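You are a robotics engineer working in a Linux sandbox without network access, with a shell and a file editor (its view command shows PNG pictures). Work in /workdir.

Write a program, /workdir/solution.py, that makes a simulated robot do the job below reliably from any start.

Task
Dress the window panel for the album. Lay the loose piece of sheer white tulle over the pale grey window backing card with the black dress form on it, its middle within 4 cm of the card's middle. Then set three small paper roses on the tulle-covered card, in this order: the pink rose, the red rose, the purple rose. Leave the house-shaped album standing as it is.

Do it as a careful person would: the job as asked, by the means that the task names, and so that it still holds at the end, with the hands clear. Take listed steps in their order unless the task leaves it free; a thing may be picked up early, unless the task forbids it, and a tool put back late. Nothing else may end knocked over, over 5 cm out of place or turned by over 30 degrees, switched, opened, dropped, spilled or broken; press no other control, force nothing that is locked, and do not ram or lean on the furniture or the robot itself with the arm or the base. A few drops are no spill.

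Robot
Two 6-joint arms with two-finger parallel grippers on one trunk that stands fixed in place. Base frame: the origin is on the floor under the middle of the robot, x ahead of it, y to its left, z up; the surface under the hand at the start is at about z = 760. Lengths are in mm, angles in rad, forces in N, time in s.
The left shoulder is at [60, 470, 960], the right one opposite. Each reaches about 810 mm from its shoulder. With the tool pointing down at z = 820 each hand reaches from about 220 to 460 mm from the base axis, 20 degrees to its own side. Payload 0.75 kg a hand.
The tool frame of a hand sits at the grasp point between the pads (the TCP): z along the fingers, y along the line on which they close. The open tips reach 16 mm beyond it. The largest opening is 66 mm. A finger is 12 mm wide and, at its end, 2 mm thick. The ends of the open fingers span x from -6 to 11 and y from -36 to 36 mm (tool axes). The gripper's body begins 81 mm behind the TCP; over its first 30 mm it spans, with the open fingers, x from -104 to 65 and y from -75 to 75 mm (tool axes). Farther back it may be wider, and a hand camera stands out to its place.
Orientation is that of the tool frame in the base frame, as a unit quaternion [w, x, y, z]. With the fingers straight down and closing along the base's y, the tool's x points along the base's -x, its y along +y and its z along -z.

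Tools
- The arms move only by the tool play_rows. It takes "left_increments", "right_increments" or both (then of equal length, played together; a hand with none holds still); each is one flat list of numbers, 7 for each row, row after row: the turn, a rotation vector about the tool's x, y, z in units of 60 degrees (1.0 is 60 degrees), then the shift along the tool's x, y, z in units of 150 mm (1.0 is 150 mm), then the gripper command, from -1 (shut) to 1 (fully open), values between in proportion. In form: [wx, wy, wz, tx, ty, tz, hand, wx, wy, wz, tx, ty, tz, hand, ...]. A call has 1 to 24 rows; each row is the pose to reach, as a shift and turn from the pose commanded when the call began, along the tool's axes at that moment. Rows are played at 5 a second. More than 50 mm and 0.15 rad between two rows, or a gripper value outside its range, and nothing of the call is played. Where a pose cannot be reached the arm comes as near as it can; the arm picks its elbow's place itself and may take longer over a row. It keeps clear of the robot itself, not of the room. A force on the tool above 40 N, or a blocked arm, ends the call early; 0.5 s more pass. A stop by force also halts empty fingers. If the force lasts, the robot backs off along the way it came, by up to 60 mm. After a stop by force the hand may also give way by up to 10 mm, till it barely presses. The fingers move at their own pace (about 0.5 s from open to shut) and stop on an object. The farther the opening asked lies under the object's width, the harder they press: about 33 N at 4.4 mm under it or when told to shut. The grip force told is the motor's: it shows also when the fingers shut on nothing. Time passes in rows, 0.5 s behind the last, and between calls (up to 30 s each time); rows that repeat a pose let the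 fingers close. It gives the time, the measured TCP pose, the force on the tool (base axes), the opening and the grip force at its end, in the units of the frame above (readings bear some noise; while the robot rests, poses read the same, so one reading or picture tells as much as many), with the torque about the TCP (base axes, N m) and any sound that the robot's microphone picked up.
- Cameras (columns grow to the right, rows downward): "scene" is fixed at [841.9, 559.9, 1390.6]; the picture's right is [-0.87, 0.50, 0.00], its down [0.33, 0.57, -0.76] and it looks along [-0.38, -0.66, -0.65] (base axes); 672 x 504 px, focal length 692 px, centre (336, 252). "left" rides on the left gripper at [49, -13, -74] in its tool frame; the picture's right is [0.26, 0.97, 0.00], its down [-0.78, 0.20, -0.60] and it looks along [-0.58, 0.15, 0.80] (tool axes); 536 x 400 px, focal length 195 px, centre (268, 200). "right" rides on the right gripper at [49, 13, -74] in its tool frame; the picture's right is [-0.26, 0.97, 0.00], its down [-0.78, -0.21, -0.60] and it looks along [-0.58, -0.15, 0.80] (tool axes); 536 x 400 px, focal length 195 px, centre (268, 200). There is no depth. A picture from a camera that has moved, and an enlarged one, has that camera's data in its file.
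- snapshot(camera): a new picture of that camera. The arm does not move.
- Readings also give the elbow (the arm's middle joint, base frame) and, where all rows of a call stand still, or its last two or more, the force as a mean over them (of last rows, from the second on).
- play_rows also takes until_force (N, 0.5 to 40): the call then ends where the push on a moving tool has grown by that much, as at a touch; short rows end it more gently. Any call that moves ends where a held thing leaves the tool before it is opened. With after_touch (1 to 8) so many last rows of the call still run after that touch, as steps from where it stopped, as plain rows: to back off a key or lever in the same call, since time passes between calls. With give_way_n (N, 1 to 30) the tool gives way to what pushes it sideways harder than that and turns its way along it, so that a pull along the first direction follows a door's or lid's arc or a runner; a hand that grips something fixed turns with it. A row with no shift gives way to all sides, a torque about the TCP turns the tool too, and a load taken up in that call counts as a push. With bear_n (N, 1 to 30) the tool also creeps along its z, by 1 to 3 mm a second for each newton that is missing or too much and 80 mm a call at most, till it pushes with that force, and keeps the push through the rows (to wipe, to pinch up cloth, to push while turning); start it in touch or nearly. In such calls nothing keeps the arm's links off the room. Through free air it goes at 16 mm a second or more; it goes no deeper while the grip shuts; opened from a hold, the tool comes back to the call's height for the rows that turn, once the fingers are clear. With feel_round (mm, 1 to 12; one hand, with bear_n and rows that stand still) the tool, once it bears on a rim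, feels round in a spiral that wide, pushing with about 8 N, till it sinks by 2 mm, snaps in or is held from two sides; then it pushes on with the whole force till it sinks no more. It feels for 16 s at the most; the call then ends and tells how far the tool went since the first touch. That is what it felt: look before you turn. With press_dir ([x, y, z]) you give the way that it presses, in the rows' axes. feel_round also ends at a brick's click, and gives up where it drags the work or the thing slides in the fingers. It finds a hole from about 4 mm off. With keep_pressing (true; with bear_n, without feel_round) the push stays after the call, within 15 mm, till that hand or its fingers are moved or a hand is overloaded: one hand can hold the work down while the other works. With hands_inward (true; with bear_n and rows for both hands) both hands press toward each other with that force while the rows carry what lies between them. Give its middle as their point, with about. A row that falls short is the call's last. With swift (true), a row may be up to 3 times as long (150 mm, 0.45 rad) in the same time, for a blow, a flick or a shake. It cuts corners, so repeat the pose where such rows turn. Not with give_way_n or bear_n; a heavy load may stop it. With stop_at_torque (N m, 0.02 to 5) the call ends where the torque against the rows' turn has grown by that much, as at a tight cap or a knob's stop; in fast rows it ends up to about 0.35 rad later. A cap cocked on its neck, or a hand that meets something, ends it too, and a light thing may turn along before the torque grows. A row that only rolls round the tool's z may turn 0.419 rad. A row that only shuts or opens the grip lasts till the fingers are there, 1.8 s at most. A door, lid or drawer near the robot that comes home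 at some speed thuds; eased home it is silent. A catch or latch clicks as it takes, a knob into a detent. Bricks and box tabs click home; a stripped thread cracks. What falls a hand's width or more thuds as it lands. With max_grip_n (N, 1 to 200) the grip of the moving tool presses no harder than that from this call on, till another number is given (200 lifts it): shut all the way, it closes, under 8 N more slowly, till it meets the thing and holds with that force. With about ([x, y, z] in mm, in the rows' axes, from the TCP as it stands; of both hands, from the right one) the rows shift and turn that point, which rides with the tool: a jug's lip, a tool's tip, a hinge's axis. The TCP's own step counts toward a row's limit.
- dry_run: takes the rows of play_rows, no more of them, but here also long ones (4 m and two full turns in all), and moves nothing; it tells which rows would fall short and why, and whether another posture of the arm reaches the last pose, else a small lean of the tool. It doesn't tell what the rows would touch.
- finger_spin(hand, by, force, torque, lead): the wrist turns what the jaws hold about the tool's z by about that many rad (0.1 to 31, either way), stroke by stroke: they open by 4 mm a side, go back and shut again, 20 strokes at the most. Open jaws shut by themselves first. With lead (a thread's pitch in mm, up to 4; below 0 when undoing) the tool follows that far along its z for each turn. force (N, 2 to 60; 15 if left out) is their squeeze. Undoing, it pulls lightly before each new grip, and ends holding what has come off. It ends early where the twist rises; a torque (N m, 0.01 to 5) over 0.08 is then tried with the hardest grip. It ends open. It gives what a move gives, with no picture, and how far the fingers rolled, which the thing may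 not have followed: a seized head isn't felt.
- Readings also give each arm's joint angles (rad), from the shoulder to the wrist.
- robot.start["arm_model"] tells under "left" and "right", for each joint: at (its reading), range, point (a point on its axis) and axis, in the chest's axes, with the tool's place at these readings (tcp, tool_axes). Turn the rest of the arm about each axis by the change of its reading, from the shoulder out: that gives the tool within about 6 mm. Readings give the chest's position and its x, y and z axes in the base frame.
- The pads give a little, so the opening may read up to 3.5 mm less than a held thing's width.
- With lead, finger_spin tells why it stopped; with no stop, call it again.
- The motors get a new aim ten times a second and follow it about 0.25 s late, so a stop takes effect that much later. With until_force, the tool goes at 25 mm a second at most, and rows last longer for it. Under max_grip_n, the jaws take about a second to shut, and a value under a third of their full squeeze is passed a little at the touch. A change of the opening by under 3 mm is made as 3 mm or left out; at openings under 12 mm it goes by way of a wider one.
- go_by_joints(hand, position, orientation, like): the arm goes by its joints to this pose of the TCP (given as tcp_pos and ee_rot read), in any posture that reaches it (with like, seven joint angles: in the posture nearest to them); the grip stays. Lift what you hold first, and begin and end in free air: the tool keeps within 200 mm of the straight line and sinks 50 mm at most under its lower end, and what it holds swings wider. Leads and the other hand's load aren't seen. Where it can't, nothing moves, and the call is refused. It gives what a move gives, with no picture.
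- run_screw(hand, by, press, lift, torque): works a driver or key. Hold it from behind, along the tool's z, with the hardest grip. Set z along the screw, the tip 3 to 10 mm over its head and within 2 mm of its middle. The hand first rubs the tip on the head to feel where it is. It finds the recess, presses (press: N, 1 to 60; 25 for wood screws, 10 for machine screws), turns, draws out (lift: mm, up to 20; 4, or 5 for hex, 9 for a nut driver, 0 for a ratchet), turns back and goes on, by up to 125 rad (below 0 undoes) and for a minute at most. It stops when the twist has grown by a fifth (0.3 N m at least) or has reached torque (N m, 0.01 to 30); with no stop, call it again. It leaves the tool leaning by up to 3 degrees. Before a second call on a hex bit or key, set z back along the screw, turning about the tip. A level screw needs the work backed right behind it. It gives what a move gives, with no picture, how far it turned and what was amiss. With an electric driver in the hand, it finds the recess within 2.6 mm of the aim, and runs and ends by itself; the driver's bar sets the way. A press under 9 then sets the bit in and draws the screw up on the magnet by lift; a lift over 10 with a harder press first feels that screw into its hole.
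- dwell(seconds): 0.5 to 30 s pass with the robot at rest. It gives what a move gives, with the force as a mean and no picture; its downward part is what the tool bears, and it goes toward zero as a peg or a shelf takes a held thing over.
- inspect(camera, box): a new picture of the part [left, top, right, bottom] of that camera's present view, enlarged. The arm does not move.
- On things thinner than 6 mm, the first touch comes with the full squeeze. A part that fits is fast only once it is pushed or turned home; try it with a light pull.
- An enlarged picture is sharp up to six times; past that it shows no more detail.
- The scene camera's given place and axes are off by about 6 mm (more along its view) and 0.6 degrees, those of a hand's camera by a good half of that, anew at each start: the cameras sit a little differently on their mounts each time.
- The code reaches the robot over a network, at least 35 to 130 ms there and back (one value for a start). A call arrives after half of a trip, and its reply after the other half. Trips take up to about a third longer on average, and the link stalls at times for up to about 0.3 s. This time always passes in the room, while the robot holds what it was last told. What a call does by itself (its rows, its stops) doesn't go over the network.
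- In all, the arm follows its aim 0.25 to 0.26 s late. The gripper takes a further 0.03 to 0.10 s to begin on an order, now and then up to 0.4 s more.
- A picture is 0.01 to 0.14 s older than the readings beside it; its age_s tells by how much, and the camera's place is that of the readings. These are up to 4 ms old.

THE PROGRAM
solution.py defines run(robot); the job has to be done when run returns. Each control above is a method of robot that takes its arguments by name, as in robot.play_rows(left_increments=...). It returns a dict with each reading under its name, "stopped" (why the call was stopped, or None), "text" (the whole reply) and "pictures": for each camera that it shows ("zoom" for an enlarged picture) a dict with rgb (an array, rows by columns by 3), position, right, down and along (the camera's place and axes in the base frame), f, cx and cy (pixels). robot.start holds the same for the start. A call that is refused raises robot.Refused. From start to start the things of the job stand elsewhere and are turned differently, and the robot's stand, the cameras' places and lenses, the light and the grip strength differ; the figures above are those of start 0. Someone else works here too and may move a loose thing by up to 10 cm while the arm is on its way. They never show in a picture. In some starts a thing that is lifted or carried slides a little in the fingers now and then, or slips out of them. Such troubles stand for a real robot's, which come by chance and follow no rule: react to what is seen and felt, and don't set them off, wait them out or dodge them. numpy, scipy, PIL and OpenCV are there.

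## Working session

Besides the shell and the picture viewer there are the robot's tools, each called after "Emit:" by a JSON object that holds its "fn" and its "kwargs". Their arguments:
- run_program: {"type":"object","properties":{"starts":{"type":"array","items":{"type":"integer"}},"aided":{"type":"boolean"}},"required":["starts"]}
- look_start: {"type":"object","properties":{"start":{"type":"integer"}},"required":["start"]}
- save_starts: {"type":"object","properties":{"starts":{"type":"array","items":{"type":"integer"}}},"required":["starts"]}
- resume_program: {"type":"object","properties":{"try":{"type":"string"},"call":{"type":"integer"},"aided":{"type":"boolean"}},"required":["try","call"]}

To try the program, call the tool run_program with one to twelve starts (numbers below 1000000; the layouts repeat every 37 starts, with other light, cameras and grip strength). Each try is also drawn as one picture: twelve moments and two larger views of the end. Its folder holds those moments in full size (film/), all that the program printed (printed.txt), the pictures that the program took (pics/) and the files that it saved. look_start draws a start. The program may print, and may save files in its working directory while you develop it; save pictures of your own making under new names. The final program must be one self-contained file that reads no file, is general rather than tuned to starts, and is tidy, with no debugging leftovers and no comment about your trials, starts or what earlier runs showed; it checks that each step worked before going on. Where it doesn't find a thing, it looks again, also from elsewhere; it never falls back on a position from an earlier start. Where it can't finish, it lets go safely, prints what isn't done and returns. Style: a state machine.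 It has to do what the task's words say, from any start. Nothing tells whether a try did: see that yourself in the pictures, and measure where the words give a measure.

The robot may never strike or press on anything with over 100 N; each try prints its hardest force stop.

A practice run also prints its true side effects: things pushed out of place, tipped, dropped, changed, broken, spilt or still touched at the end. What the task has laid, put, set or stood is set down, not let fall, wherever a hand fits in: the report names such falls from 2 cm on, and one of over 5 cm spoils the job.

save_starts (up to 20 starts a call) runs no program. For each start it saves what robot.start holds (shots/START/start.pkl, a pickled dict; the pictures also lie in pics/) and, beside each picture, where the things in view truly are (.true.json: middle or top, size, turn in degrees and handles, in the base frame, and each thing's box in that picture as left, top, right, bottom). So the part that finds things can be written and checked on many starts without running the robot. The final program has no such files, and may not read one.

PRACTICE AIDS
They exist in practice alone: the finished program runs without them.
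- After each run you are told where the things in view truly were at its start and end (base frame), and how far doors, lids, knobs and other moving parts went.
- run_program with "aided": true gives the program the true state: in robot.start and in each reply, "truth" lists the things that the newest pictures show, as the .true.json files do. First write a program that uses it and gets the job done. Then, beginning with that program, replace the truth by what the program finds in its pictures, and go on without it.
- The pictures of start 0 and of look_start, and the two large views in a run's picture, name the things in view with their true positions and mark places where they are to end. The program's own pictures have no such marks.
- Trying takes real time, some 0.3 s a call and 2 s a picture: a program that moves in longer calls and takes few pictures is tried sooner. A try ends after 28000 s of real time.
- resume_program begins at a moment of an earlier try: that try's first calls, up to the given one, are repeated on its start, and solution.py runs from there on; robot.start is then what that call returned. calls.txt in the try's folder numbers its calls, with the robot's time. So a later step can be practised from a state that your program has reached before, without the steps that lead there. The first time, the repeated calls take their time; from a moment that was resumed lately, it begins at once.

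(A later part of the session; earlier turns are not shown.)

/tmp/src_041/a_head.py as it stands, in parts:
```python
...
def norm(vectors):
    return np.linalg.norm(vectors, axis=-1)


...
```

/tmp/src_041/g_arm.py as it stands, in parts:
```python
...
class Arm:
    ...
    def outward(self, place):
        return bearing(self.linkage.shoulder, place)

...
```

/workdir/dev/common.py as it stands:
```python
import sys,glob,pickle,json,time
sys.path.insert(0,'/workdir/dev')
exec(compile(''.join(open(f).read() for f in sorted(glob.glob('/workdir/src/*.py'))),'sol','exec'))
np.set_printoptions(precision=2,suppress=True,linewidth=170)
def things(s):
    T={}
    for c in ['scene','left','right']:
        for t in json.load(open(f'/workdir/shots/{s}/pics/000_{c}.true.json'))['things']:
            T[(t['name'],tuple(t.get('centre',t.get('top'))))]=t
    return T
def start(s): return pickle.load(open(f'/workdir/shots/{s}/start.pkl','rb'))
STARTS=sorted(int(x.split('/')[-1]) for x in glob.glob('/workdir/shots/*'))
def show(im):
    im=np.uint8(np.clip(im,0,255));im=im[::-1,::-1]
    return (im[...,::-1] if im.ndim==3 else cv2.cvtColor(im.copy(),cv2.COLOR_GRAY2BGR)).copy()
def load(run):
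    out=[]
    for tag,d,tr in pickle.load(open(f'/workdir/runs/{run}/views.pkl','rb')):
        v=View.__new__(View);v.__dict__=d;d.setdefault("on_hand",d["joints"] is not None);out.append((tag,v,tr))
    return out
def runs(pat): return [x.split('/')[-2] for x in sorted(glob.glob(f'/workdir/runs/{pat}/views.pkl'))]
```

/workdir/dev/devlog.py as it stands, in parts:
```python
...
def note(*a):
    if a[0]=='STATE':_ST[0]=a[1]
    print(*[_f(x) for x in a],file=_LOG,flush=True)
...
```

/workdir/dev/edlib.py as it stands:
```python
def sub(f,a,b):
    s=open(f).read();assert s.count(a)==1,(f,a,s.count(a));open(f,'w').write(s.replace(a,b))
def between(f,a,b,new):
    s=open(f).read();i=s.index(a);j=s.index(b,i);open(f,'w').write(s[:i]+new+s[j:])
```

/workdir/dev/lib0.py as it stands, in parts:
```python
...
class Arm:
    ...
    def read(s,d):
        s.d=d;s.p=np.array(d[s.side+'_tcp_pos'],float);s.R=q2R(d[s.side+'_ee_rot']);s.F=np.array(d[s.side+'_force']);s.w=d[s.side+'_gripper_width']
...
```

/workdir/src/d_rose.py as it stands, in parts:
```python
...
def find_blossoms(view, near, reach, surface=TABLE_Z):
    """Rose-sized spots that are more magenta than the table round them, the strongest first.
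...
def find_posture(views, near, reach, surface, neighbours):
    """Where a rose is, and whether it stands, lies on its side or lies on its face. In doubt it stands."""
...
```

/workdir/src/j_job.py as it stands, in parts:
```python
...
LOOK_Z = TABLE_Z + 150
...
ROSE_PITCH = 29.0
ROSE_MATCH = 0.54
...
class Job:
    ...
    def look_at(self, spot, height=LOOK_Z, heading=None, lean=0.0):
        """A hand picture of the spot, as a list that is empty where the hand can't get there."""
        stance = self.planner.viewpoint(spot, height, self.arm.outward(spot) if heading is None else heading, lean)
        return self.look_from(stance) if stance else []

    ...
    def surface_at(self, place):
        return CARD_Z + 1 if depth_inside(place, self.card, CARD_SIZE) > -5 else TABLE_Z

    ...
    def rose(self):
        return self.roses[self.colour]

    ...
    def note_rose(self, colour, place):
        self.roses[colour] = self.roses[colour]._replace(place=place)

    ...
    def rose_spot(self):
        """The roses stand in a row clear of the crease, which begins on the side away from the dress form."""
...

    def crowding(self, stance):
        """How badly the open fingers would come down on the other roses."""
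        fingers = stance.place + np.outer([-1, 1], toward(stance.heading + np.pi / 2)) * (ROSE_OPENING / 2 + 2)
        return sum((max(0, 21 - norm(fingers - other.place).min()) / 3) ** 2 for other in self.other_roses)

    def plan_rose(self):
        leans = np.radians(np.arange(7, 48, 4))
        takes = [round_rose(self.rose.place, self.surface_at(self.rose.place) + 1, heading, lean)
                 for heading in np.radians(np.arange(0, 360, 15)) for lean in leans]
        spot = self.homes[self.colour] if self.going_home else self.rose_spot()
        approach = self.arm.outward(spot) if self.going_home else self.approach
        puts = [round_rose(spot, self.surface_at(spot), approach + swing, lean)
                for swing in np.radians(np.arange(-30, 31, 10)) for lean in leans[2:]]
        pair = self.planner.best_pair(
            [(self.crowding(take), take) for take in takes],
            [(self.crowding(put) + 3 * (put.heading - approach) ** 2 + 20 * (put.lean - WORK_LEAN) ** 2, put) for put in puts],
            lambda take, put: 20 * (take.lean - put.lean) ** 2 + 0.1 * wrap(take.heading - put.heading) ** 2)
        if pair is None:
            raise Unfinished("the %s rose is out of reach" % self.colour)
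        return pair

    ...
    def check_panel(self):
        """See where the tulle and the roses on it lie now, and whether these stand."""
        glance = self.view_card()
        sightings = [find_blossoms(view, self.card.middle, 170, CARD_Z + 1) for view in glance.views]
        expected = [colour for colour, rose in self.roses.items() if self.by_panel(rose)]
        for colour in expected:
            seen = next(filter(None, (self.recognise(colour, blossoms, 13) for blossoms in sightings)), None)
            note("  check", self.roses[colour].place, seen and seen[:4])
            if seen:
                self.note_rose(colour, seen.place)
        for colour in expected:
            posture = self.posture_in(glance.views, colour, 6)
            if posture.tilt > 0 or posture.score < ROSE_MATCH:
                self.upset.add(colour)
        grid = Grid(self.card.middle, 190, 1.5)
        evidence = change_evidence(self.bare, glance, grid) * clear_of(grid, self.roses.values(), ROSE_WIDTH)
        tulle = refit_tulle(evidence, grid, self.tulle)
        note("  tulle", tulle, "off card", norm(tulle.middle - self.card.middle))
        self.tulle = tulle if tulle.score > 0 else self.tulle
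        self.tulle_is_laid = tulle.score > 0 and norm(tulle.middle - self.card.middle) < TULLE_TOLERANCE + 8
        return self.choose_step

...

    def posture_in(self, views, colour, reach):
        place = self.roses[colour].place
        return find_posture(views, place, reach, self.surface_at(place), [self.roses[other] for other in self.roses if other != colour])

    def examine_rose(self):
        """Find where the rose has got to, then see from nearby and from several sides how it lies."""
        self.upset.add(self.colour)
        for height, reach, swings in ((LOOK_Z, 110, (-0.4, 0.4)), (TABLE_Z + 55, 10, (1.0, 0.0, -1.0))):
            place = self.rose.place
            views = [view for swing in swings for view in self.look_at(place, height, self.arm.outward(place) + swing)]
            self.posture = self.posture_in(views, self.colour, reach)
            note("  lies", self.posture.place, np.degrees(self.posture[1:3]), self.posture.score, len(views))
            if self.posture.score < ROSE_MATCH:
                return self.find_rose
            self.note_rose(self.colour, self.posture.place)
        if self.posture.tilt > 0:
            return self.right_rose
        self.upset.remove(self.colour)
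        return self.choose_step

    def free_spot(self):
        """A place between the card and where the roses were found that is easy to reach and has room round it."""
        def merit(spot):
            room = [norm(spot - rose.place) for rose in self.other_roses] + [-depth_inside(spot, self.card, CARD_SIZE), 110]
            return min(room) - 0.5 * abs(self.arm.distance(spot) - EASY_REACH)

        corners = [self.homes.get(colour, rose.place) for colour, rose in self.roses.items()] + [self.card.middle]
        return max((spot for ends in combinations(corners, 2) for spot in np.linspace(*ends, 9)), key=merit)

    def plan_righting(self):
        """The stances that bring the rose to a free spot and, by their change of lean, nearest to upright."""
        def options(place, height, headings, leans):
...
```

```bash
cd /workdir && cat > /tmp/ed3.py <<'E'
exec(open('/workdir/dev/edlib.py').read())
J='src/j_job.py'
sub(J,'''        spot = self.homes[self.colour] if self.going_home else self.rose_spot()
''','''        spot = self.home_spot() if self.going_home else self.rose_spot()
''')
sub(J,'''    def crowding(self, stance):''','''    def home_spot(self):
        home = self.homes[self.colour]
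        return home if all(norm(home - rose.place) > ROSE_PITCH for rose in self.other_roses) else self.free_spot()

    def crowding(self, stance):''')
between(J,'    def examine_rose(self):','    def free_spot','''    def examine_rose(self):
        """Find where the rose has got to, then see from nearby and from several sides how it lies."""
        self.upset.add(self.colour)
        place = self.rose.place
        for height, reach, swings in ((LOOK_Z, 110, (-0.4, 0.4)), (TABLE_Z + 55, 10, (1.0, 0.0, -1.0))):
            views = [view for swing in swings for view in self.look_at(place, height, self.arm.outward(place) + swing)]
            self.posture = self.posture_in(views, place, reach, self.other_roses)
            note("  lies", self.posture.place, np.degrees(self.posture[1:3]), self.posture.score, len(views))
            if self.posture.score < ROSE_MATCH:
                return self.find_rose
            place = self.posture.place
        if self.posture.tilt > 0:
            self.note_rose(self.colour, place)
            return self.right_rose
        colour = self.colour_at(place, views)
        self.note_rose(colour, place)
        self.upset.discard(colour)
        return self.choose_step

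    def colour_at(self, place, views):
        """Which rose stands here: the one looked for, unless its shade is clearly that of another."""
        shades = [blossom.warmth for view in views for blossom in find_blossoms(view, place, 8, self.surface_at(place))]
        shade = np.median(shades or self.rose.warmth)
        note("  shade", shades, [rose.warmth for rose in self.roses.values()])
        return min(self.roses, key=lambda colour: abs(self.roses[colour].warmth - shade) + 0.2 * (colour != self.colour))

''')
between(J,'    def posture_in(self','    def examine_rose','''    def posture_in(self, views, place, reach, neighbours):
        return find_posture(views, place, reach, self.surface_at(place), neighbours)

''')
sub(J,'''    def posture_in(self, views, place, reach, neighbours):
        return find_posture(views, place, reach, self.surface_at(place), neighbours)

''','')
sub(J,'self.posture_in(views, place, reach, self.other_roses)','find_posture(views, place, reach, self.surface_at(place), self.other_roses)')
sub(J,'''            posture = self.posture_in(glance.views, colour, 6)
''','''            place, others = self.roses[colour].place, [rose for other, rose in self.roses.items() if other != colour]
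            posture = find_posture(glance.views, place, 6, self.surface_at(place), others)
''')
E
python /tmp/ed3.py && sh dev/final.sh; python dev/unused.py; cp solution.py /tmp/solution_048.py; rm -rf /tmp/src_048; cp -r src /tmp/src_048; sh dev/build.sh; python - <<'E'
import sys;sys.path.insert(0,'/workdir/dev')
from common import *
import common
common.note=lambda *a:None
# shade of upright roses in the close views of examine_rose
for r in runs('046*'):
    out=[]
    for tag,v,tr in load(r):
        if tag=='examine_rose' and v.position[2]<930:
            for k,x in enumerate(x for x in tr if x['name']=='paper rose'):
                c=np.array(x['centre'])
                if x['tilt']<15 and norm(c[:2]-v.position[:2])<110:
                    B=find_blossoms(v,c[:2],16,c[2]-4);out.append(round(float(B[0].warmth),2) if B else None)
    print(r,out)
E
```

```text
1524 solution.py
local find_posture total
local find_posture total
def __init__
def __init__
def __init__
def __init__
def __init__
def __init__
def __init__
longest 136
046_start146 [0.17, 0.18, None, 0.17, None, None, None, 0.16, 0.17, 0.16, 0.98, 0.98, None, 0.96, None, None, None, 0.24, 0.22, 0.22, 0.98, 0.98, None, 0.96, -0.31, -0.3, -0.3, None, None, 0.24, None, None, 0.23, -0.32, -0.3, -0.3]
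046_start155 [0.59, None, None, 0.63, 0.57, 0.66, 0.67, 0.61, 0.61, 1.0, 1.02, 1.01, 0.29, 1.18, 0.29, 1.21, None, 1.22, 0.27, 1.13, 0.24, 1.15, None, 1.14, 0.26, 1.16, 0.25, 1.19, 0.26, 1.18, -0.05, -0.04, -0.08, 0.46, 0.5, 0.54, 0.58, 0.5, 0.55, None, None, 0.46, 0.43, None, 0.47, None]
046_start161 [0.4, None, 0.39, 0.38, None, None, 0.41, None, 0.38, 0.38, 0.35, 1.25, None, None, 1.26, None, 0.36, 1.26, -0.07, -0.04, -0.04, 0.36, 1.23, 0.34, 1.23, None, 1.21, 0.36, 1.23, 0.36, 1.21, None, 1.22, -0.05, -0.04, -0.06]
046_start164 [0.19, 0.19, 0.2, 0.2, 0.21, 0.2, None, 1.13, 1.14, 1.12, -0.25, -0.23, -0.22, -0.24, -0.22, -0.22]
```

```bash
cd /workdir && cat > /tmp/ed4.py <<'E'
exec(open('/workdir/dev/edlib.py').read())
J='src/j_job.py'
between(J,'    def colour_at(self','    def free_spot','''    def colour_at(self, place, views):
        """Which rose stands here: the one looked for, unless it is off its place and has the shade of one that lay near."""
        if norm(place - self.rose.place) < ROSE_WIDTH:
            return self.colour
        shades = [blossom.warmth for view in views for blossom in find_blossoms(view, place, 8, self.surface_at(place))]
        shade = np.median(shades or self.rose.warmth)
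        near = [self.colour] + [colour for colour, rose in self.roses.items() if norm(place - rose.place) < 120]
        return min(near, key=lambda colour: abs(self.roses[colour].warmth - shade) + 0.3 * (colour != self.colour))

''')
E
python /tmp/ed4.py && sh dev/final.sh; python dev/unused.py | grep -v __init__; cp solution.py /tmp/solution_048.py; rm -rf /tmp/src_048; cp -r src /tmp/src_048
```

```text
1527 solution.py
local find_posture total
local find_posture total
longest 136
```

Emit:
{"fn": "run_program", "kwargs": {"starts": [167,168,169,170,171,172,173,174,175,176,177,178]}}

```text
start 167: the program ran to its end; ended at 227 s after 152 calls; force stops 0; side effects: none; picture: runs/048_start167/film.png
truly, at the start (base frame, mm): tulle piece middle [304.0, 17.0, 763.0], its own corners [[258.0, 71.0, 760.0], [266.0, -36.0, 760.0], [348.0, -36.0, 760.0], [340.0, 71.0, 760.0]], 100% lying open; window backing top [467.0, 22.0, 763.0], turned -92.0 degrees; paper rose middle [342.0, 284.0, 764.0], turned 15.0 degrees; paper rose middle [594.0, 240.0, 764.0], turned -159.0 degrees; paper rose middle [356.0, 199.0, 764.0], turned -36.0 degrees; mini album middle [659.0, -123.0, 866.0], turned -100.0 degrees; small tulle bow middle [606.0, -152.0, 969.0], its own corners [[604.0, -127.0, 995.0], [600.0, -147.0, 999.0], [593.0, -170.0, 994.0], [607.0, -117.0, 987.0]], 23% lying open; window backing middle [467.0, 22.0, 762.0], turned -90.0 degrees; album cover middle [609.0, -106.0, 860.0], turned to 24.8 degrees (shut 0.0, open 255.0); large tulle bow middle [631.0, -65.0, 956.0], its own corners [[613.0, -120.0, 946.0], [632.0, -52.0, 978.0], [632.0, -36.0, 923.0], [646.0, -14.0, 932.0]], 31% lying open; craft mat top [527.0, -68.0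, 761.0], turned -90.0 degrees; striped album page middle [640.0, -112.0, 847.0], turned to 8.4 degrees (shut 0.0, open 255.0); flowered album page middle [644.0, -117.0, 850.0], turned to 9.6 degrees (shut 0.0, open 255.0); dotted album page middle [661.0, -123.0, 850.0], turned to 2.8 degrees (shut 0.0, open 255.0)
truly, at the end (base frame, mm): tulle piece middle [480.0, 22.0, 766.0], its own corners [[438.0, 78.0, 764.0], [443.0, -29.0, 763.0], [513.0, -34.0, 767.0], [520.0, 70.0, 764.0]], 98% lying open; window backing top [467.0, 22.0, 763.0], turned -92.0 degrees; paper rose middle [461.0, 54.0, 768.0], turned 101.0 degrees; paper rose middle [458.0, 21.0, 768.0], turned 170.0 degrees; paper rose middle [459.0, -9.0, 767.0], turned 8.0 degrees; mini album middle [659.0, -123.0, 866.0], turned -100.0 degrees; small tulle bow middle [606.0, -152.0, 969.0], its own corners [[604.0, -127.0, 995.0], [600.0, -147.0, 999.0], [593.0, -170.0, 994.0], [607.0, -117.0, 987.0]], 23% lying open; small tulle bow knot middle [610.0, -153.0, 954.0], turned to -0.1 degrees (shut 0.0, open 188.0)
truly, parts that move: album cover turns from 0 (shut) to 255 (open) degrees: 24.8 at the start, 24.8 to 24.8 on the way, 24.8 at the end; striped album page turns from 0 (shut) to 255 (open) degrees: 8.4 at the start, 8.4 to 8.4 on the way, 8.4 at the end; flowered album page turns from 0 (shut) to 255 (open) degrees: 9.6 at the start, 9.6 to 9.6 on the way, 9.6 at the end; dotted album page turns from 0 (shut) to 255 (open) degrees: 2.8 at the start, 2.8 to 2.8 on the way, 2.8 at the end; small tulle bow knot turns from 0 (shut) to 188 (open) degrees: -0.1 at the start, -0.1 to -0.1 on the way, -0.1 at the end; large tulle bow knot turns from 0 (shut) to 188 (open) degrees: -0.2 at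 the start, -0.2 to -0.2 on the way, -0.2 at the end; desk lamp head turns from 0 (shut) to 50 (open) degrees: 0 at the start, 0 to 0 on the way, 0 at the end

start 168: the program ran to its end; ended at 244 s after 152 calls; force stops 0; side effects: none; picture: runs/048_start168/film.png
truly, at the start (base frame, mm): tulle piece middle [304.0, 67.0, 763.0], its own corners [[258.0, 121.0, 760.0], [266.0, 14.0, 760.0], [348.0, 14.0, 760.0], [340.0, 121.0, 760.0]], 100% lying open; window backing top [467.0, 72.0, 763.0], turned -92.0 degrees; paper rose middle [416.0, 406.0, 764.0], turned -125.0 degrees; paper rose middle [587.0, 381.0, 764.0], turned -101.0 degrees; paper rose middle [255.0, 252.0, 764.0], turned -178.0 degrees; mini album middle [624.0, -146.0, 866.0], turned 48.0 degrees; window backing middle [467.0, 72.0, 762.0], turned -90.0 degrees; craft mat top [527.0, -18.0, 761.0], turned -90.0 degrees; dotted album page middle [623.0, -146.0, 850.0], turned to 2.8 degrees (shut 0.0, open 255.0); large tulle bow knot middle [613.0, -201.0, 954.0], turned to -0.2 degrees (shut 0.0, open 188.0); large tulle bow middle [617.0, -210.0, 956.0], its own corners [[661.0, -173.0, 946.0], [610.0, -221.0, 978.0], [601.0, -234.0, 923.0], [577.0, -246.0, 932.0]], 31% lying open; flowered album page middle [634.0, -159.0, 850.0], turned to 9.6 degrees (shut 0.0, open 255.0); striped album page middle [635.0, -165.0, 847.0], turned to 8.5 degrees (shut 0.0, open 255.0); album cover middle [658.0, -187.0, 860.0], turned to 24.8 degrees (shut 0.0, open 255.0); small tulle bow knot middle [682.0, -147.0, 954.0], turned to -0.0 degrees (shut 0.0, open 188.0); small tulle bow middle [685.0, -150.0, 969.0], its own corners [[673.0, -173.0, 995.0], [687.0, -157.0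, 999.0], [705.0, -141.0, 994.0], [665.0, -179.0, 987.0]], 23% lying open
truly, at the end (base frame, mm): tulle piece middle [465.0, 73.0, 766.0], its own corners [[431.0, 135.0, 764.0], [421.0, 28.0, 763.0], [490.0, 13.0, 769.0], [511.0, 115.0, 763.0]], 99% lying open; window backing top [467.0, 72.0, 763.0], turned -92.0 degrees; paper rose middle [460.0, 105.0, 768.0], turned -68.0 degrees; paper rose middle [453.0, 77.0, 768.0], turned -136.0 degrees; paper rose middle [445.0, 47.0, 768.0], turned -100.0 degrees; mini album middle [624.0, -146.0, 866.0], turned 48.0 degrees; large tulle bow middle [617.0, -210.0, 956.0], its own corners [[661.0, -173.0, 946.0], [610.0, -221.0, 978.0], [601.0, -234.0, 923.0], [577.0, -246.0, 932.0]], 31% lying open; large tulle bow knot middle [613.0, -201.0, 954.0], turned to -0.2 degrees (shut 0.0, open 188.0)
truly, parts that move: dotted album page turns from 0 (shut) to 255 (open) degrees: 2.8 at the start, 2.7 to 2.8 on the way, 2.7 at the end; large tulle bow knot turns from 0 (shut) to 188 (open) degrees: -0.2 at the start, -0.2 to -0.2 on the way, -0.2 at the end; flowered album page turns from 0 (shut) to 255 (open) degrees: 9.6 at the start, 9.6 to 9.6 on the way, 9.6 at the end; striped album page turns from 0 (shut) to 255 (open) degrees: 8.5 at the start, 8.5 to 8.5 on the way, 8.5 at the end; album cover turns from 0 (shut) to 255 (open) degrees: 24.8 at the start, 24.8 to 24.8 on the way, 24.8 at the end; small tulle bow knot turns from 0 (shut) to 188 (open) degrees: -0 at the start, -0 to -0 on the way, -0 at the end; desk lamp head turns from 0 (shut) to 50 (open) degrees: 0 at the start, 0 to 0 on the way, 0 at the end

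start 169: the program ran to its end; ended at 238 s after 155 calls; force stops 0; side effects: none; picture: runs/048_start169/film.png
truly, at the start (base frame, mm): tulle piece middle [304.0, 17.0, 763.0], its own corners [[258.0, 71.0, 760.0], [266.0, -36.0, 760.0], [348.0, -36.0, 760.0], [340.0, 71.0, 760.0]], 100% lying open; window backing top [467.0, 22.0, 763.0], turned -92.0 degrees; paper rose middle [340.0, 215.0, 764.0], turned 113.0 degrees; paper rose middle [568.0, 324.0, 764.0], turned -54.0 degrees; paper rose middle [397.0, 228.0, 764.0], turned -57.0 degrees; mini album middle [645.0, -120.0, 865.0], turned 94.0 degrees; window backing middle [467.0, 22.0, 762.0], turned -90.0 degrees; craft mat top [527.0, -68.0, 761.0], turned -90.0 degrees; large tulle bow knot middle [678.0, -167.0, 953.0], turned to -0.3 degrees (shut 0.0, open 188.0); dotted album page middle [643.0, -121.0, 850.0], turned to 1.4 degrees (shut 0.0, open 255.0); small tulle bow middle [691.0, -80.0, 969.0], its own corners [[699.0, -104.0, 994.0], [698.0, -83.0, 998.0], [699.0, -59.0, 994.0], [698.0, -114.0, 986.0]], 23% lying open; small tulle bow knot middle [687.0, -80.0, 953.0], turned to -0.1 degrees (shut 0.0, open 188.0); large tulle bow middle [687.0, -171.0, 955.0], its own corners [[691.0, -113.0, 946.0], [690.0, -183.0, 977.0], [693.0, -199.0, 923.0], [685.0, -224.0, 931.0]], 33% lying open; flowered album page middle [661.0, -123.0, 850.0], turned to 9.3 degrees (shut 0.0, open 255.0); striped album page middle [666.0, -126.0, 847.0], turned to 7.9 degrees (shut 0.0, open 255.0); album cover middle [697.0, -125.0, 859.0], turned to 24.3 degrees (shut 0.0, open 255.0)
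truly, at the end (base frame, mm): tulle piece middle [482.0, 19.0, 766.0], its own corners [[440.0, 75.0, 764.0], [446.0, -33.0, 763.0], [515.0, -37.0, 765.0], [521.0, 67.0, 764.0]], 100% lying open; window backing top [467.0, 22.0, 763.0], turned -92.0 degrees; paper rose middle [463.0, 47.0, 768.0], turned 156.0 degrees; paper rose middle [456.0, 21.0, 768.0], turned -58.0 degrees; paper rose middle [457.0, -7.0, 768.0], turned -31.0 degrees; mini album middle [645.0, -120.0, 865.0], turned 94.0 degrees
truly, parts that move: large tulle bow knot turns from 0 (shut) to 188 (open) degrees: -0.3 at the start, -0.3 to -0.3 on the way, -0.3 at the end; dotted album page turns from 0 (shut) to 255 (open) degrees: 1.4 at the start, 1.4 to 1.4 on the way, 1.4 at the end; small tulle bow knot turns from 0 (shut) to 188 (open) degrees: -0.1 at the start, -0.1 to -0.1 on the way, -0.1 at the end; flowered album page turns from 0 (shut) to 255 (open) degrees: 9.3 at the start, 9.3 to 9.3 on the way, 9.3 at the end; striped album page turns from 0 (shut) to 255 (open) degrees: 7.9 at the start, 7.9 to 7.9 on the way, 7.9 at the end; album cover turns from 0 (shut) to 255 (open) degrees: 24.3 at the start, 24.3 to 24.3 on the way, 24.3 at the end; desk lamp head turns from 0 (shut) to 50 (open) degrees: 0 at the start, 0 to 0 on the way, 0 at the end

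start 170: the program ran to its end; ended at 238 s after 155 calls; force stops 0; side effects: none; picture: runs/048_start170/film.png
truly, at the start (base frame, mm): tulle piece middle [304.0, 17.0, 763.0], its own corners [[258.0, 71.0, 760.0], [266.0, -36.0, 760.0], [348.0, -36.0, 760.0], [340.0, 71.0, 760.0]], 100% lying open; window backing top [467.0, 22.0, 763.0], turned -92.0 degrees; paper rose middle [445.0, 264.0, 764.0], turned 136.0 degrees; paper rose middle [611.0, 216.0, 764.0], turned -11.0 degrees; paper rose middle [272.0, 211.0, 764.0], turned 149.0 degrees; mini album middle [512.0, -246.0, 866.0], turned -160.0 degrees; small tulle bow middle [461.0, -214.0, 969.0], its own corners [[482.0, -200.0, 995.0], [462.0, -207.0, 999.0], [438.0, -212.0, 994.0], [492.0, -198.0, 987.0]], 23% lying open; album cover middle [502.0, -194.0, 860.0], turned to 24.8 degrees (shut 0.0, open 255.0); large tulle bow knot middle [548.0, -203.0, 954.0], turned to -0.2 degrees (shut 0.0, open 188.0); large tulle bow middle [549.0, -193.0, 956.0], its own corners [[492.0, -205.0, 946.0], [560.0, -187.0, 978.0], [575.0, -180.0, 923.0], [601.0, -180.0, 932.0]], 34% lying open; striped album page middle [512.0, -224.0, 847.0], turned to 8.5 degrees (shut 0.0, open 255.0); flowered album page middle [510.0, -230.0, 850.0], turned to 9.6 degrees (shut 0.0, open 255.0); dotted album page middle [513.0, -247.0, 850.0], turned to 2.8 degrees (shut 0.0, open 255.0); card tag middle [555.0, -214.0, 825.0], turned -170.0 degrees; craft mat top [527.0, -68.0, 761.0], turned -90.0 degrees; window backing middle [467.0, 22.0, 762.0], turned -90.0 degrees
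truly, at the end (base frame, mm): tulle piece middle [464.0, 21.0, 766.0], its own corners [[429.0, 82.0, 764.0], [421.0, -25.0, 763.0], [492.0, -39.0, 766.0], [510.0, 65.0, 763.0]], 100% lying open; window backing top [467.0, 22.0, 763.0], turned -92.0 degrees; paper rose middle [461.0, 50.0, 768.0], turned 149.0 degrees; paper rose middle [457.0, 22.0, 768.0], turned -38.0 degrees; paper rose middle [451.0, -6.0, 768.0], turned -103.0 degrees; mini album middle [512.0, -246.0, 866.0], turned -160.0 degrees; album twine middle [410.0, -269.0, 861.0]; small tulle bow middle [461.0, -214.0, 969.0], its own corners [[482.0, -200.0, 995.0], [462.0, -207.0, 999.0], [438.0, -212.0, 994.0], [492.0, -198.0, 987.0]], 23% lying open; small tulle bow knot middle [462.0, -218.0, 954.0], turned to -0.1 degrees (shut 0.0, open 188.0); dotted album page middle [513.0, -247.0, 850.0], turned to 2.7 degrees (shut 0.0, open 255.0); large tulle bow knot middle [548.0, -203.0, 954.0], turned to -0.2 degrees (shut 0.0, open 188.0); flowered album page middle [510.0, -230.0, 850.0], turned to 9.6 degrees (shut 0.0, open 255.0); striped album page middle [512.0, -224.0, 847.0], turned to 8.5 degrees (shut 0.0, open 255.0); large tulle bow middle [549.0, -193.0, 956.0], its own corners [[492.0, -205.0, 946.0], [560.0, -187.0, 978.0], [575.0, -180.0, 923.0], [601.0, -180.0, 932.0]], 34% lying open; album cover middle [502.0, -194.0, 860.0], turned to 24.8 degrees (shut 0.0, open 255.0); card tag middle [555.0, -214.0, 825.0], turned -170.0 degrees
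truly, parts that move: album cover turns from 0 (shut) to 255 (open) degrees: 24.8 at the start, 24.8 to 24.8 on the way, 24.8 at the end; large tulle bow knot turns from 0 (shut) to 188 (open) degrees: -0.2 at the start, -0.2 to -0.2 on the way, -0.2 at the end; striped album page turns from 0 (shut) to 255 (open) degrees: 8.5 at the start, 8.5 to 8.5 on the way, 8.5 at the end; flowered album page turns from 0 (shut) to 255 (open) degrees: 9.6 at the start, 9.6 to 9.6 on the way, 9.6 at the end; dotted album page turns from 0 (shut) to 255 (open) degrees: 2.8 at the start, 2.7 to 2.8 on the way, 2.7 at the end; small tulle bow knot turns from 0 (shut) to 188 (open) degrees: -0.1 at the start, -0.1 to -0.1 on the way, -0.1 at the end; desk lamp head turns from 0 (shut) to 50 (open) degrees: 0 at the start, 0 to 0 on the way, 0 at the end

start 171: the program ran to its end; ended at 243 s after 146 calls; force stops 0; side effects: none; picture: runs/048_start171/film.png
truly, at the start (base frame, mm): tulle piece middle [304.0, 17.0, 763.0], its own corners [[258.0, 71.0, 760.0], [266.0, -36.0, 760.0], [348.0, -36.0, 760.0], [340.0, 71.0, 760.0]], 100% lying open; window backing top [467.0, 22.0, 763.0], turned -92.0 degrees; paper rose middle [310.0, 268.0, 764.0], turned 131.0 degrees; paper rose middle [540.0, 374.0, 764.0], turned 160.0 degrees; paper rose middle [395.0, 334.0, 764.0], turned 128.0 degrees; mini album middle [517.0, -255.0, 865.0], turned 13.0 degrees; large tulle bow knot middle [476.0, -295.0, 953.0], turned to -0.1 degrees (shut 0.0, open 188.0); large tulle bow middle [474.0, -304.0, 955.0], its own corners [[532.0, -299.0, 946.0], [462.0, -309.0, 977.0], [447.0, -314.0, 923.0], [421.0, -310.0, 931.0]], 33% lying open; window backing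 middle [467.0, 22.0, 762.0], turned -90.0 degrees; dotted album page middle [516.0, -253.0, 850.0], turned to 1.3 degrees (shut 0.0, open 255.0); flowered album page middle [517.0, -271.0, 850.0], turned to 9.3 degrees (shut 0.0, open 255.0); striped album page middle [514.0, -276.0, 847.0], turned to 8.0 degrees (shut 0.0, open 255.0); craft mat top [527.0, -68.0, 761.0], turned -90.0 degrees; small tulle bow knot middle [564.0, -290.0, 953.0], turned to -0.0 degrees (shut 0.0, open 188.0); small tulle bow middle [564.0, -294.0, 969.0], its own corners [[542.0, -306.0, 994.0], [562.0, -301.0, 998.0], [586.0, -299.0, 994.0], [531.0, -307.0, 986.0]], 23% lying open; album cover middle [521.0, -307.0, 859.0], turned to 24.3 degrees (shut 0.0, open 255.0)
truly, at the end (base frame, mm): tulle piece middle [476.0, 24.0, 766.0], its own corners [[438.0, 84.0, 764.0], [435.0, -24.0, 763.0], [505.0, -36.0, 768.0], [520.0, 69.0, 762.0]], 100% lying open; window backing top [467.0, 22.0, 763.0], turned -92.0 degrees; paper rose middle [460.0, 48.0, 768.0], turned -142.0 degrees; paper rose middle [458.0, 24.0, 768.0], turned 118.0 degrees; paper rose middle [457.0, -7.0, 768.0], turned -148.0 degrees; mini album middle [517.0, -255.0, 865.0], turned 13.0 degrees; large tulle bow middle [474.0, -304.0, 955.0], its own corners [[532.0, -299.0, 946.0], [462.0, -309.0, 977.0], [447.0, -314.0, 923.0], [421.0, -310.0, 931.0]], 33% lying open; large tulle bow knot middle [476.0, -295.0, 953.0], turned to -0.1 degrees (shut 0.0, open 188.0); small tulle bow middle [564.0, -294.0, 969.0], its own corners [[542.0, -306.0, 994.0], [562.0, -301.0, 998.0], [586.0, -299.0, 994.0], [531.0, -307.0, 986.0]], 23% lying open; small tulle bow knot middle [564.0, -290.0, 953.0], turned to -0.0 degrees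 (shut 0.0, open 188.0); album cover middle [521.0, -307.0, 859.0], turned to 24.4 degrees (shut 0.0, open 255.0); striped album page middle [514.0, -276.0, 847.0], turned to 7.9 degrees (shut 0.0, open 255.0); flowered album page middle [517.0, -271.0, 850.0], turned to 9.3 degrees (shut 0.0, open 255.0); dotted album page middle [516.0, -253.0, 850.0], turned to 1.3 degrees (shut 0.0, open 255.0); window frame middle [554.0, 605.0, 761.0], turned -93.0 degrees
truly, parts that move: large tulle bow knot turns from 0 (shut) to 188 (open) degrees: -0.1 at the start, -0.1 to -0.1 on the way, -0.1 at the end; dotted album page turns from 0 (shut) to 255 (open) degrees: 1.3 at the start, 1.3 to 1.3 on the way, 1.3 at the end; flowered album page turns from 0 (shut) to 255 (open) degrees: 9.3 at the start, 9.3 to 9.3 on the way, 9.3 at the end; striped album page turns from 0 (shut) to 255 (open) degrees: 8 at the start, 7.9 to 8 on the way, 7.9 at the end; small tulle bow knot turns from 0 (shut) to 188 (open) degrees: -0 at the start, -0 to -0 on the way, -0 at the end; album cover turns from 0 (shut) to 255 (open) degrees: 24.3 at the start, 24.3 to 24.4 on the way, 24.4 at the end

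start 172: the program ran to its end; ended at 231 s after 150 calls; force stops 0; side effects: none; picture: runs/048_start172/film.png
truly, at the start (base frame, mm): tulle piece middle [304.0, 17.0, 763.0], its own corners [[258.0, 71.0, 760.0], [266.0, -36.0, 760.0], [348.0, -36.0, 760.0], [340.0, 71.0, 760.0]], 100% lying open; window backing top [467.0, 22.0, 763.0], turned -92.0 degrees; paper rose middle [480.0, 340.0, 764.0], turned -146.0 degrees; paper rose middle [611.0, 241.0, 764.0], turned 25.0 degrees; paper rose middle [254.0, 206.0, 764.0], turned 22.0 degrees; mini album middle [531.0, -235.0, 866.0], turned -62.0 degrees; large tulle bow middle [474.0, -206.0, 956.0], its own corners [[493.0, -260.0, 946.0], [466.0, -195.0, 978.0], [457.0, -182.0, 924.0], [454.0, -156.0, 932.0]], 33% lying open; large tulle bow knot middle [484.0, -206.0, 954.0], turned to -0.1 degrees (shut 0.0, open 188.0); album cover middle [482.0, -252.0, 860.0], turned to 24.8 degrees (shut 0.0, open 255.0); small tulle bow middle [507.0, -290.0, 969.0], its own corners [[490.0, -271.0, 995.0], [500.0, -289.0, 999.0], [508.0, -312.0, 994.0], [486.0, -262.0, 987.0]], 23% lying open; window backing middle [467.0, 22.0, 762.0], turned -90.0 degrees; small tulle bow knot middle [511.0, -289.0, 954.0], turned to -0.0 degrees (shut 0.0, open 188.0); striped album page middle [510.0, -238.0, 847.0], turned to 8.5 degrees (shut 0.0, open 255.0); flowered album page middle [516.0, -239.0, 850.0], turned to 9.6 degrees (shut 0.0, open 255.0); dotted album page middle [533.0, -233.0, 850.0], turned to 2.7 degrees (shut 0.0, open 255.0); craft mat top [527.0, -68.0, 761.0], turned -90.0 degrees
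truly, at the end (base frame, mm): tulle piece middle [484.0, 21.0, 766.0], its own corners [[440.0, 76.0, 764.0], [449.0, -31.0, 763.0], [517.0, -34.0, 765.0], [522.0, 70.0, 763.0]], 97% lying open; window backing top [467.0, 22.0, 763.0], turned -92.0 degrees; paper rose middle [459.0, 45.0, 768.0], turned -150.0 degrees; paper rose middle [456.0, 25.0, 768.0], turned 4.0 degrees; paper rose middle [462.0, -11.0, 768.0], turned 125.0 degrees; mini album middle [531.0, -235.0, 866.0], turned -62.0 degrees; small tulle bow middle [507.0, -290.0, 969.0], its own corners [[490.0, -271.0, 995.0], [500.0, -289.0, 999.0], [508.0, -312.0, 994.0], [486.0, -262.0, 987.0]], 23% lying open; small tulle bow knot middle [511.0, -289.0, 954.0], turned to -0.0 degrees (shut 0.0, open 188.0); large tulle bow middle [474.0, -206.0, 956.0], its own corners [[493.0, -260.0, 946.0], [466.0, -195.0, 978.0], [457.0, -182.0, 924.0], [454.0, -156.0, 932.0]], 33% lying open; large tulle bow knot middle [484.0, -206.0, 954.0], turned to -0.1 degrees (shut 0.0, open 188.0); album cover middle [482.0, -252.0, 860.0], turned to 24.8 degrees (shut 0.0, open 255.0); striped album page middle [510.0, -238.0, 847.0], turned to 8.4 degrees (shut 0.0, open 255.0); flowered album page middle [516.0, -239.0, 850.0], turned to 9.6 degrees (shut 0.0, open 255.0); striped photo flap middle [547.0, -274.0, 826.0], turned to 0.0 degrees (shut 0.0, open 165.0); dotted album page middle [533.0, -233.0, 850.0], turned to 2.7 degrees (shut 0.0, open 255.0)
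truly, parts that move: large tulle bow knot turns from 0 (shut) to 188 (open) degrees: -0.1 at the start, -0.1 to -0.1 on the way, -0.1 at the end; album cover turns from 0 (shut) to 255 (open) degrees: 24.8 at the start, 24.8 to 24.8 on the way, 24.8 at the end; small tulle bow knot turns from 0 (shut) to 188 (open) degrees: -0 at the start, -0 to -0 on the way, -0 at the end; striped album page turns from 0 (shut) to 255 (open) degrees: 8.5 at the start, 8.4 to 8.5 on the way, 8.4 at the end; flowered album page turns from 0 (shut) to 255 (open) degrees: 9.6 at the start, 9.6 to 9.6 on the way, 9.6 at the end; dotted album page turns from 0 (shut) to 255 (open) degrees: 2.7 at the start, 2.7 to 2.7 on the way, 2.7 at the end; striped photo flap turns from 0 (shut) to 165 (open) degrees: 0 at the start, 0 to 0 on the way, 0 at the end; desk lamp head turns from 0 (shut) to 50 (open) degrees: 0 at the start, 0 to 0 on the way, 0 at the end

start 173: the program ran to its end; ended at 243 s after 163 calls; force stops 0; side effects: none; picture: runs/048_start173/film.png
truly, at the start (base frame, mm): tulle piece middle [304.0, 17.0, 763.0], its own corners [[258.0, 71.0, 760.0], [266.0, -36.0, 760.0], [348.0, -36.0, 760.0], [340.0, 71.0, 760.0]], 100% lying open; window backing top [467.0, 22.0, 763.0], turned -92.0 degrees; paper rose middle [377.0, 290.0, 764.0], turned 19.0 degrees; paper rose middle [612.0, 216.0, 764.0], turned 164.0 degrees; paper rose middle [382.0, 200.0, 764.0], turned -159.0 degrees; mini album middle [604.0, -233.0, 866.0], turned -121.0 degrees; small tulle bow middle [545.0, -240.0, 969.0], its own corners [[552.0, -216.0, 995.0], [541.0, -234.0, 999.0], [526.0, -253.0, 994.0], [558.0, -208.0, 987.0]], 23% lying open; small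 tulle bow knot middle [548.0, -243.0, 954.0], turned to -0.2 degrees (shut 0.0, open 188.0); large tulle bow middle [600.0, -168.0, 956.0], its own corners [[563.0, -213.0, 946.0], [605.0, -157.0, 978.0], [611.0, -142.0, 923.0], [632.0, -126.0, 932.0]], 34% lying open; large tulle bow knot middle [605.0, -177.0, 954.0], turned to -0.3 degrees (shut 0.0, open 188.0); album cover middle [564.0, -199.0, 860.0], turned to 24.8 degrees (shut 0.0, open 255.0); window backing middle [467.0, 22.0, 762.0], turned -90.0 degrees; striped album page middle [591.0, -216.0, 847.0], turned to 8.5 degrees (shut 0.0, open 255.0); flowered album page middle [593.0, -222.0, 850.0], turned to 9.6 degrees (shut 0.0, open 255.0); dotted album page middle [606.0, -233.0, 850.0], turned to 2.7 degrees (shut 0.0, open 255.0); craft mat top [527.0, -68.0, 761.0], turned -90.0 degrees
truly, at the end (base frame, mm): tulle piece middle [480.0, 21.0, 767.0], its own corners [[441.0, 80.0, 764.0], [440.0, -28.0, 763.0], [511.0, -36.0, 768.0], [522.0, 67.0, 764.0]], 97% lying open; window backing top [467.0, 22.0, 763.0], turned -92.0 degrees; paper rose middle [462.0, 48.0, 768.0], turned 105.0 degrees; paper rose middle [459.0, 23.0, 768.0], turned 137.0 degrees; paper rose middle [453.0, -5.0, 768.0], turned -129.0 degrees; mini album middle [604.0, -233.0, 866.0], turned -121.0 degrees; small tulle bow middle [545.0, -240.0, 969.0], its own corners [[552.0, -216.0, 995.0], [541.0, -234.0, 999.0], [526.0, -253.0, 994.0], [558.0, -208.0, 987.0]], 23% lying open; small tulle bow knot middle [548.0, -243.0, 954.0], turned to -0.2 degrees (shut 0.0, open 188.0); album cover middle [564.0, -199.0, 860.0], turned to 24.8 degrees (shut 0.0, open 255.0); flowered album page middle [593.0, -222.0, 850.0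], turned to 9.6 degrees (shut 0.0, open 255.0); large tulle bow knot middle [605.0, -177.0, 954.0], turned to -0.3 degrees (shut 0.0, open 188.0); dotted album page middle [606.0, -233.0, 850.0], turned to 2.7 degrees (shut 0.0, open 255.0); striped album page middle [591.0, -216.0, 847.0], turned to 8.5 degrees (shut 0.0, open 255.0); large tulle bow middle [600.0, -168.0, 956.0], its own corners [[563.0, -213.0, 946.0], [605.0, -157.0, 978.0], [611.0, -142.0, 923.0], [632.0, -126.0, 932.0]], 34% lying open
truly, parts that move: small tulle bow knot turns from 0 (shut) to 188 (open) degrees: -0.2 at the start, -0.2 to -0.2 on the way, -0.2 at the end; large tulle bow knot turns from 0 (shut) to 188 (open) degrees: -0.3 at the start, -0.3 to -0.3 on the way, -0.3 at the end; album cover turns from 0 (shut) to 255 (open) degrees: 24.8 at the start, 24.8 to 24.8 on the way, 24.8 at the end; striped album page turns from 0 (shut) to 255 (open) degrees: 8.5 at the start, 8.5 to 8.5 on the way, 8.5 at the end; flowered album page turns from 0 (shut) to 255 (open) degrees: 9.6 at the start, 9.6 to 9.6 on the way, 9.6 at the end; dotted album page turns from 0 (shut) to 255 (open) degrees: 2.7 at the start, 2.7 to 2.7 on the way, 2.7 at the end; desk lamp head turns from 0 (shut) to 50 (open) degrees: 0 at the start, 0 to 0 on the way, 0 at the end

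start 174: the program ran to its end; ended at 242 s after 149 calls; force stops 0; side effects: none; picture: runs/048_start174/film.png
truly, at the start (base frame, mm): tulle piece middle [304.0, 67.0, 763.0], its own corners [[258.0, 121.0, 760.0], [266.0, 14.0, 760.0], [348.0, 14.0, 760.0], [340.0, 121.0, 760.0]], 100% lying open; window backing top [467.0, 72.0, 763.0], turned -92.0 degrees; paper rose middle [387.0, 299.0, 764.0], turned 62.0 degrees; paper rose middle [633.0, 340.0, 764.0], turned -118.0 degrees; paper rose middle [460.0, 407.0, 764.0], turned 140.0 degrees; mini album middle [542.0, -119.0, 866.0], turned 168.0 degrees; album twine middle [443.0, -84.0, 861.0]; small tulle bow middle [516.0, -65.0, 969.0], its own corners [[541.0, -64.0, 995.0], [521.0, -60.0, 999.0], [498.0, -51.0, 994.0], [551.0, -67.0, 987.0]], 23% lying open; striped photo flap middle [503.0, -105.0, 826.0], turned to 0.0 degrees (shut 0.0, open 165.0); window backing middle [467.0, 72.0, 762.0], turned -90.0 degrees; dotted album page middle [542.0, -121.0, 850.0], turned to 2.8 degrees (shut 0.0, open 255.0); flowered album page middle [549.0, -105.0, 850.0], turned to 9.6 degrees (shut 0.0, open 255.0); striped album page middle [554.0, -101.0, 847.0], turned to 8.5 degrees (shut 0.0, open 255.0); album cover middle [561.0, -70.0, 860.0], turned to 24.8 degrees (shut 0.0, open 255.0); craft mat top [527.0, -18.0, 761.0], turned -90.0 degrees; large tulle bow middle [602.0, -94.0, 956.0], its own corners [[547.0, -74.0, 946.0], [614.0, -95.0, 978.0], [631.0, -96.0, 923.0], [652.0, -111.0, 932.0]], 32% lying open
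truly, at the end (base frame, mm): tulle piece middle [484.0, 66.0, 767.0], its own corners [[450.0, 128.0, 764.0], [441.0, 20.0, 763.0], [508.0, 6.0, 766.0], [530.0, 108.0, 763.0]], 98% lying open; window backing top [467.0, 72.0, 763.0], turned -92.0 degrees; paper rose middle [460.0, 104.0, 768.0], turned 112.0 degrees; paper rose middle [457.0, 78.0, 768.0], turned -148.0 degrees; paper rose middle [449.0, 46.0, 767.0], turned -124.0 degrees; mini album middle [542.0, -119.0, 866.0], turned 168.0 degrees; small tulle bow middle [516.0, -65.0, 969.0], its own corners [[541.0, -64.0, 995.0], [521.0, -60.0, 999.0], [498.0, -51.0, 994.0], [551.0, -67.0, 987.0]], 23% lying open; dotted album page middle [542.0, -121.0, 850.0], turned to 2.7 degrees (shut 0.0, open 255.0)
truly, parts that move: striped photo flap turns from 0 (shut) to 165 (open) degrees: 0 at the start, 0 to 0 on the way, 0 at the end; dotted album page turns from 0 (shut) to 255 (open) degrees: 2.8 at the start, 2.7 to 2.8 on the way, 2.7 at the end; flowered album page turns from 0 (shut) to 255 (open) degrees: 9.6 at the start, 9.6 to 9.6 on the way, 9.6 at the end; striped album page turns from 0 (shut) to 255 (open) degrees: 8.5 at the start, 8.4 to 8.5 on the way, 8.4 at the end; album cover turns from 0 (shut) to 255 (open) degrees: 24.8 at the start, 24.8 to 24.8 on the way, 24.8 at the end; small tulle bow knot turns from 0 (shut) to 188 (open) degrees: -0.1 at the start, -0.1 to -0.1 on the way, -0.1 at the end; large tulle bow knot turns from 0 (shut) to 188 (open) degrees: -0.3 at the start, -0.3 to -0.3 on the way, -0.3 at the end; desk lamp head turns from 0 (shut) to 50 (open) degrees: 0 at the start, 0 to 0 on the way, 0 at the end

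start 175: the program ran to its end; ended at 243 s after 157 calls; force stops 0; side effects: none; picture: runs/048_start175/film.png
truly, at the start (base frame, mm): tulle piece middle [304.0, 17.0, 763.0], its own corners [[258.0, 71.0, 760.0], [266.0, -36.0, 760.0], [348.0, -36.0, 760.0], [340.0, 71.0, 760.0]], 100% lying open; window backing top [467.0, 22.0, 763.0], turned -92.0 degrees; paper rose middle [417.0, 217.0, 764.0], turned 88.0 degrees; paper rose middle [611.0, 319.0, 764.0], turned -75.0 degrees; paper rose middle [439.0, 274.0, 764.0], turned -72.0 degrees; mini album middle [618.0, -126.0, 866.0], turned -163.0 degrees; album twine middle [515.0, -143.0, 861.0]; small tulle bow middle [569.0, -91.0, 969.0], its own corners [[590.0, -78.0, 995.0], [571.0, -84.0, 999.0], [546.0, -88.0, 994.0], [601.0, -77.0, 987.0]], 23% lying open; window backing middle [467.0, 22.0, 762.0], turned -90.0 degrees; striped photo flap middle [577.0, -133.0, 826.0], turned to 0.0 degrees (shut 0.0, open 165.0); craft mat top [527.0, -68.0, 761.0], turned -90.0 degrees; album cover middle [611.0, -74.0, 860.0], turned to 24.8 degrees (shut 0.0, open 255.0); flowered album page middle [617.0, -110.0, 850.0], turned to 9.6 degrees (shut 0.0, open 255.0); dotted album page middle [619.0, -128.0, 850.0], turned to 2.8 degrees (shut 0.0, open 255.0); striped album page middle [619.0, -104.0, 847.0], turned to 8.4 degrees (shut 0.0, open 255.0); large tulle bow middle [658.0, -75.0, 956.0], its own corners [[601.0, -84.0, 946.0], [669.0, -70.0, 978.0], [684.0, -63.0, 923.0], [711.0, -65.0, 932.0]], 32% lying open
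truly, at the end (base frame, mm): tulle piece middle [479.0, 27.0, 766.0], its own corners [[441.0, 87.0, 764.0], [438.0, -21.0, 763.0], [507.0, -32.0, 769.0], [522.0, 73.0, 762.0]], 97% lying open; window backing top [467.0, 22.0, 763.0], turned -92.0 degrees; paper rose middle [460.0, 54.0, 768.0], turned 112.0 degrees; paper rose middle [460.0, 23.0, 768.0], turned -89.0 degrees; paper rose middle [457.0, -4.0, 768.0], turned -60.0 degrees; mini album middle [618.0, -126.0, 866.0], turned -163.0 degrees; album twine middle [515.0, -143.0, 861.0]
truly, parts that move: striped photo flap turns from 0 (shut) to 165 (open) degrees: 0 at the start, 0 to 0 on the way, 0 at the end; album cover turns from 0 (shut) to 255 (open) degrees: 24.8 at the start, 24.8 to 24.9 on the way, 24.9 at the end; flowered album page turns from 0 (shut) to 255 (open) degrees: 9.6 at the start, 9.6 to 9.6 on the way, 9.6 at the end; dotted album page turns from 0 (shut) to 255 (open) degrees: 2.8 at the start, 2.7 to 2.8 on the way, 2.7 at the end; striped album page turns from 0 (shut) to 255 (open) degrees: 8.4 at the start, 8.4 to 8.4 on the way, 8.4 at the end; small tulle bow knot turns from 0 (shut) to 188 (open) degrees: -0.2 at the start, -0.2 to -0.2 on the way, -0.2 at the end; large tulle bow knot turns from 0 (shut) to 188 (open) degrees: -0.3 at the start, -0.3 to -0.3 on the way, -0.3 at the end; desk lamp head turns from 0 (shut) to 50 (open) degrees: 0 at the start, 0 to 0 on the way, 0 at the end

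start 176: the program ran to its end; ended at 219 s after 139 calls; force stops 0; side effects: none; picture: runs/048_start176/film.png
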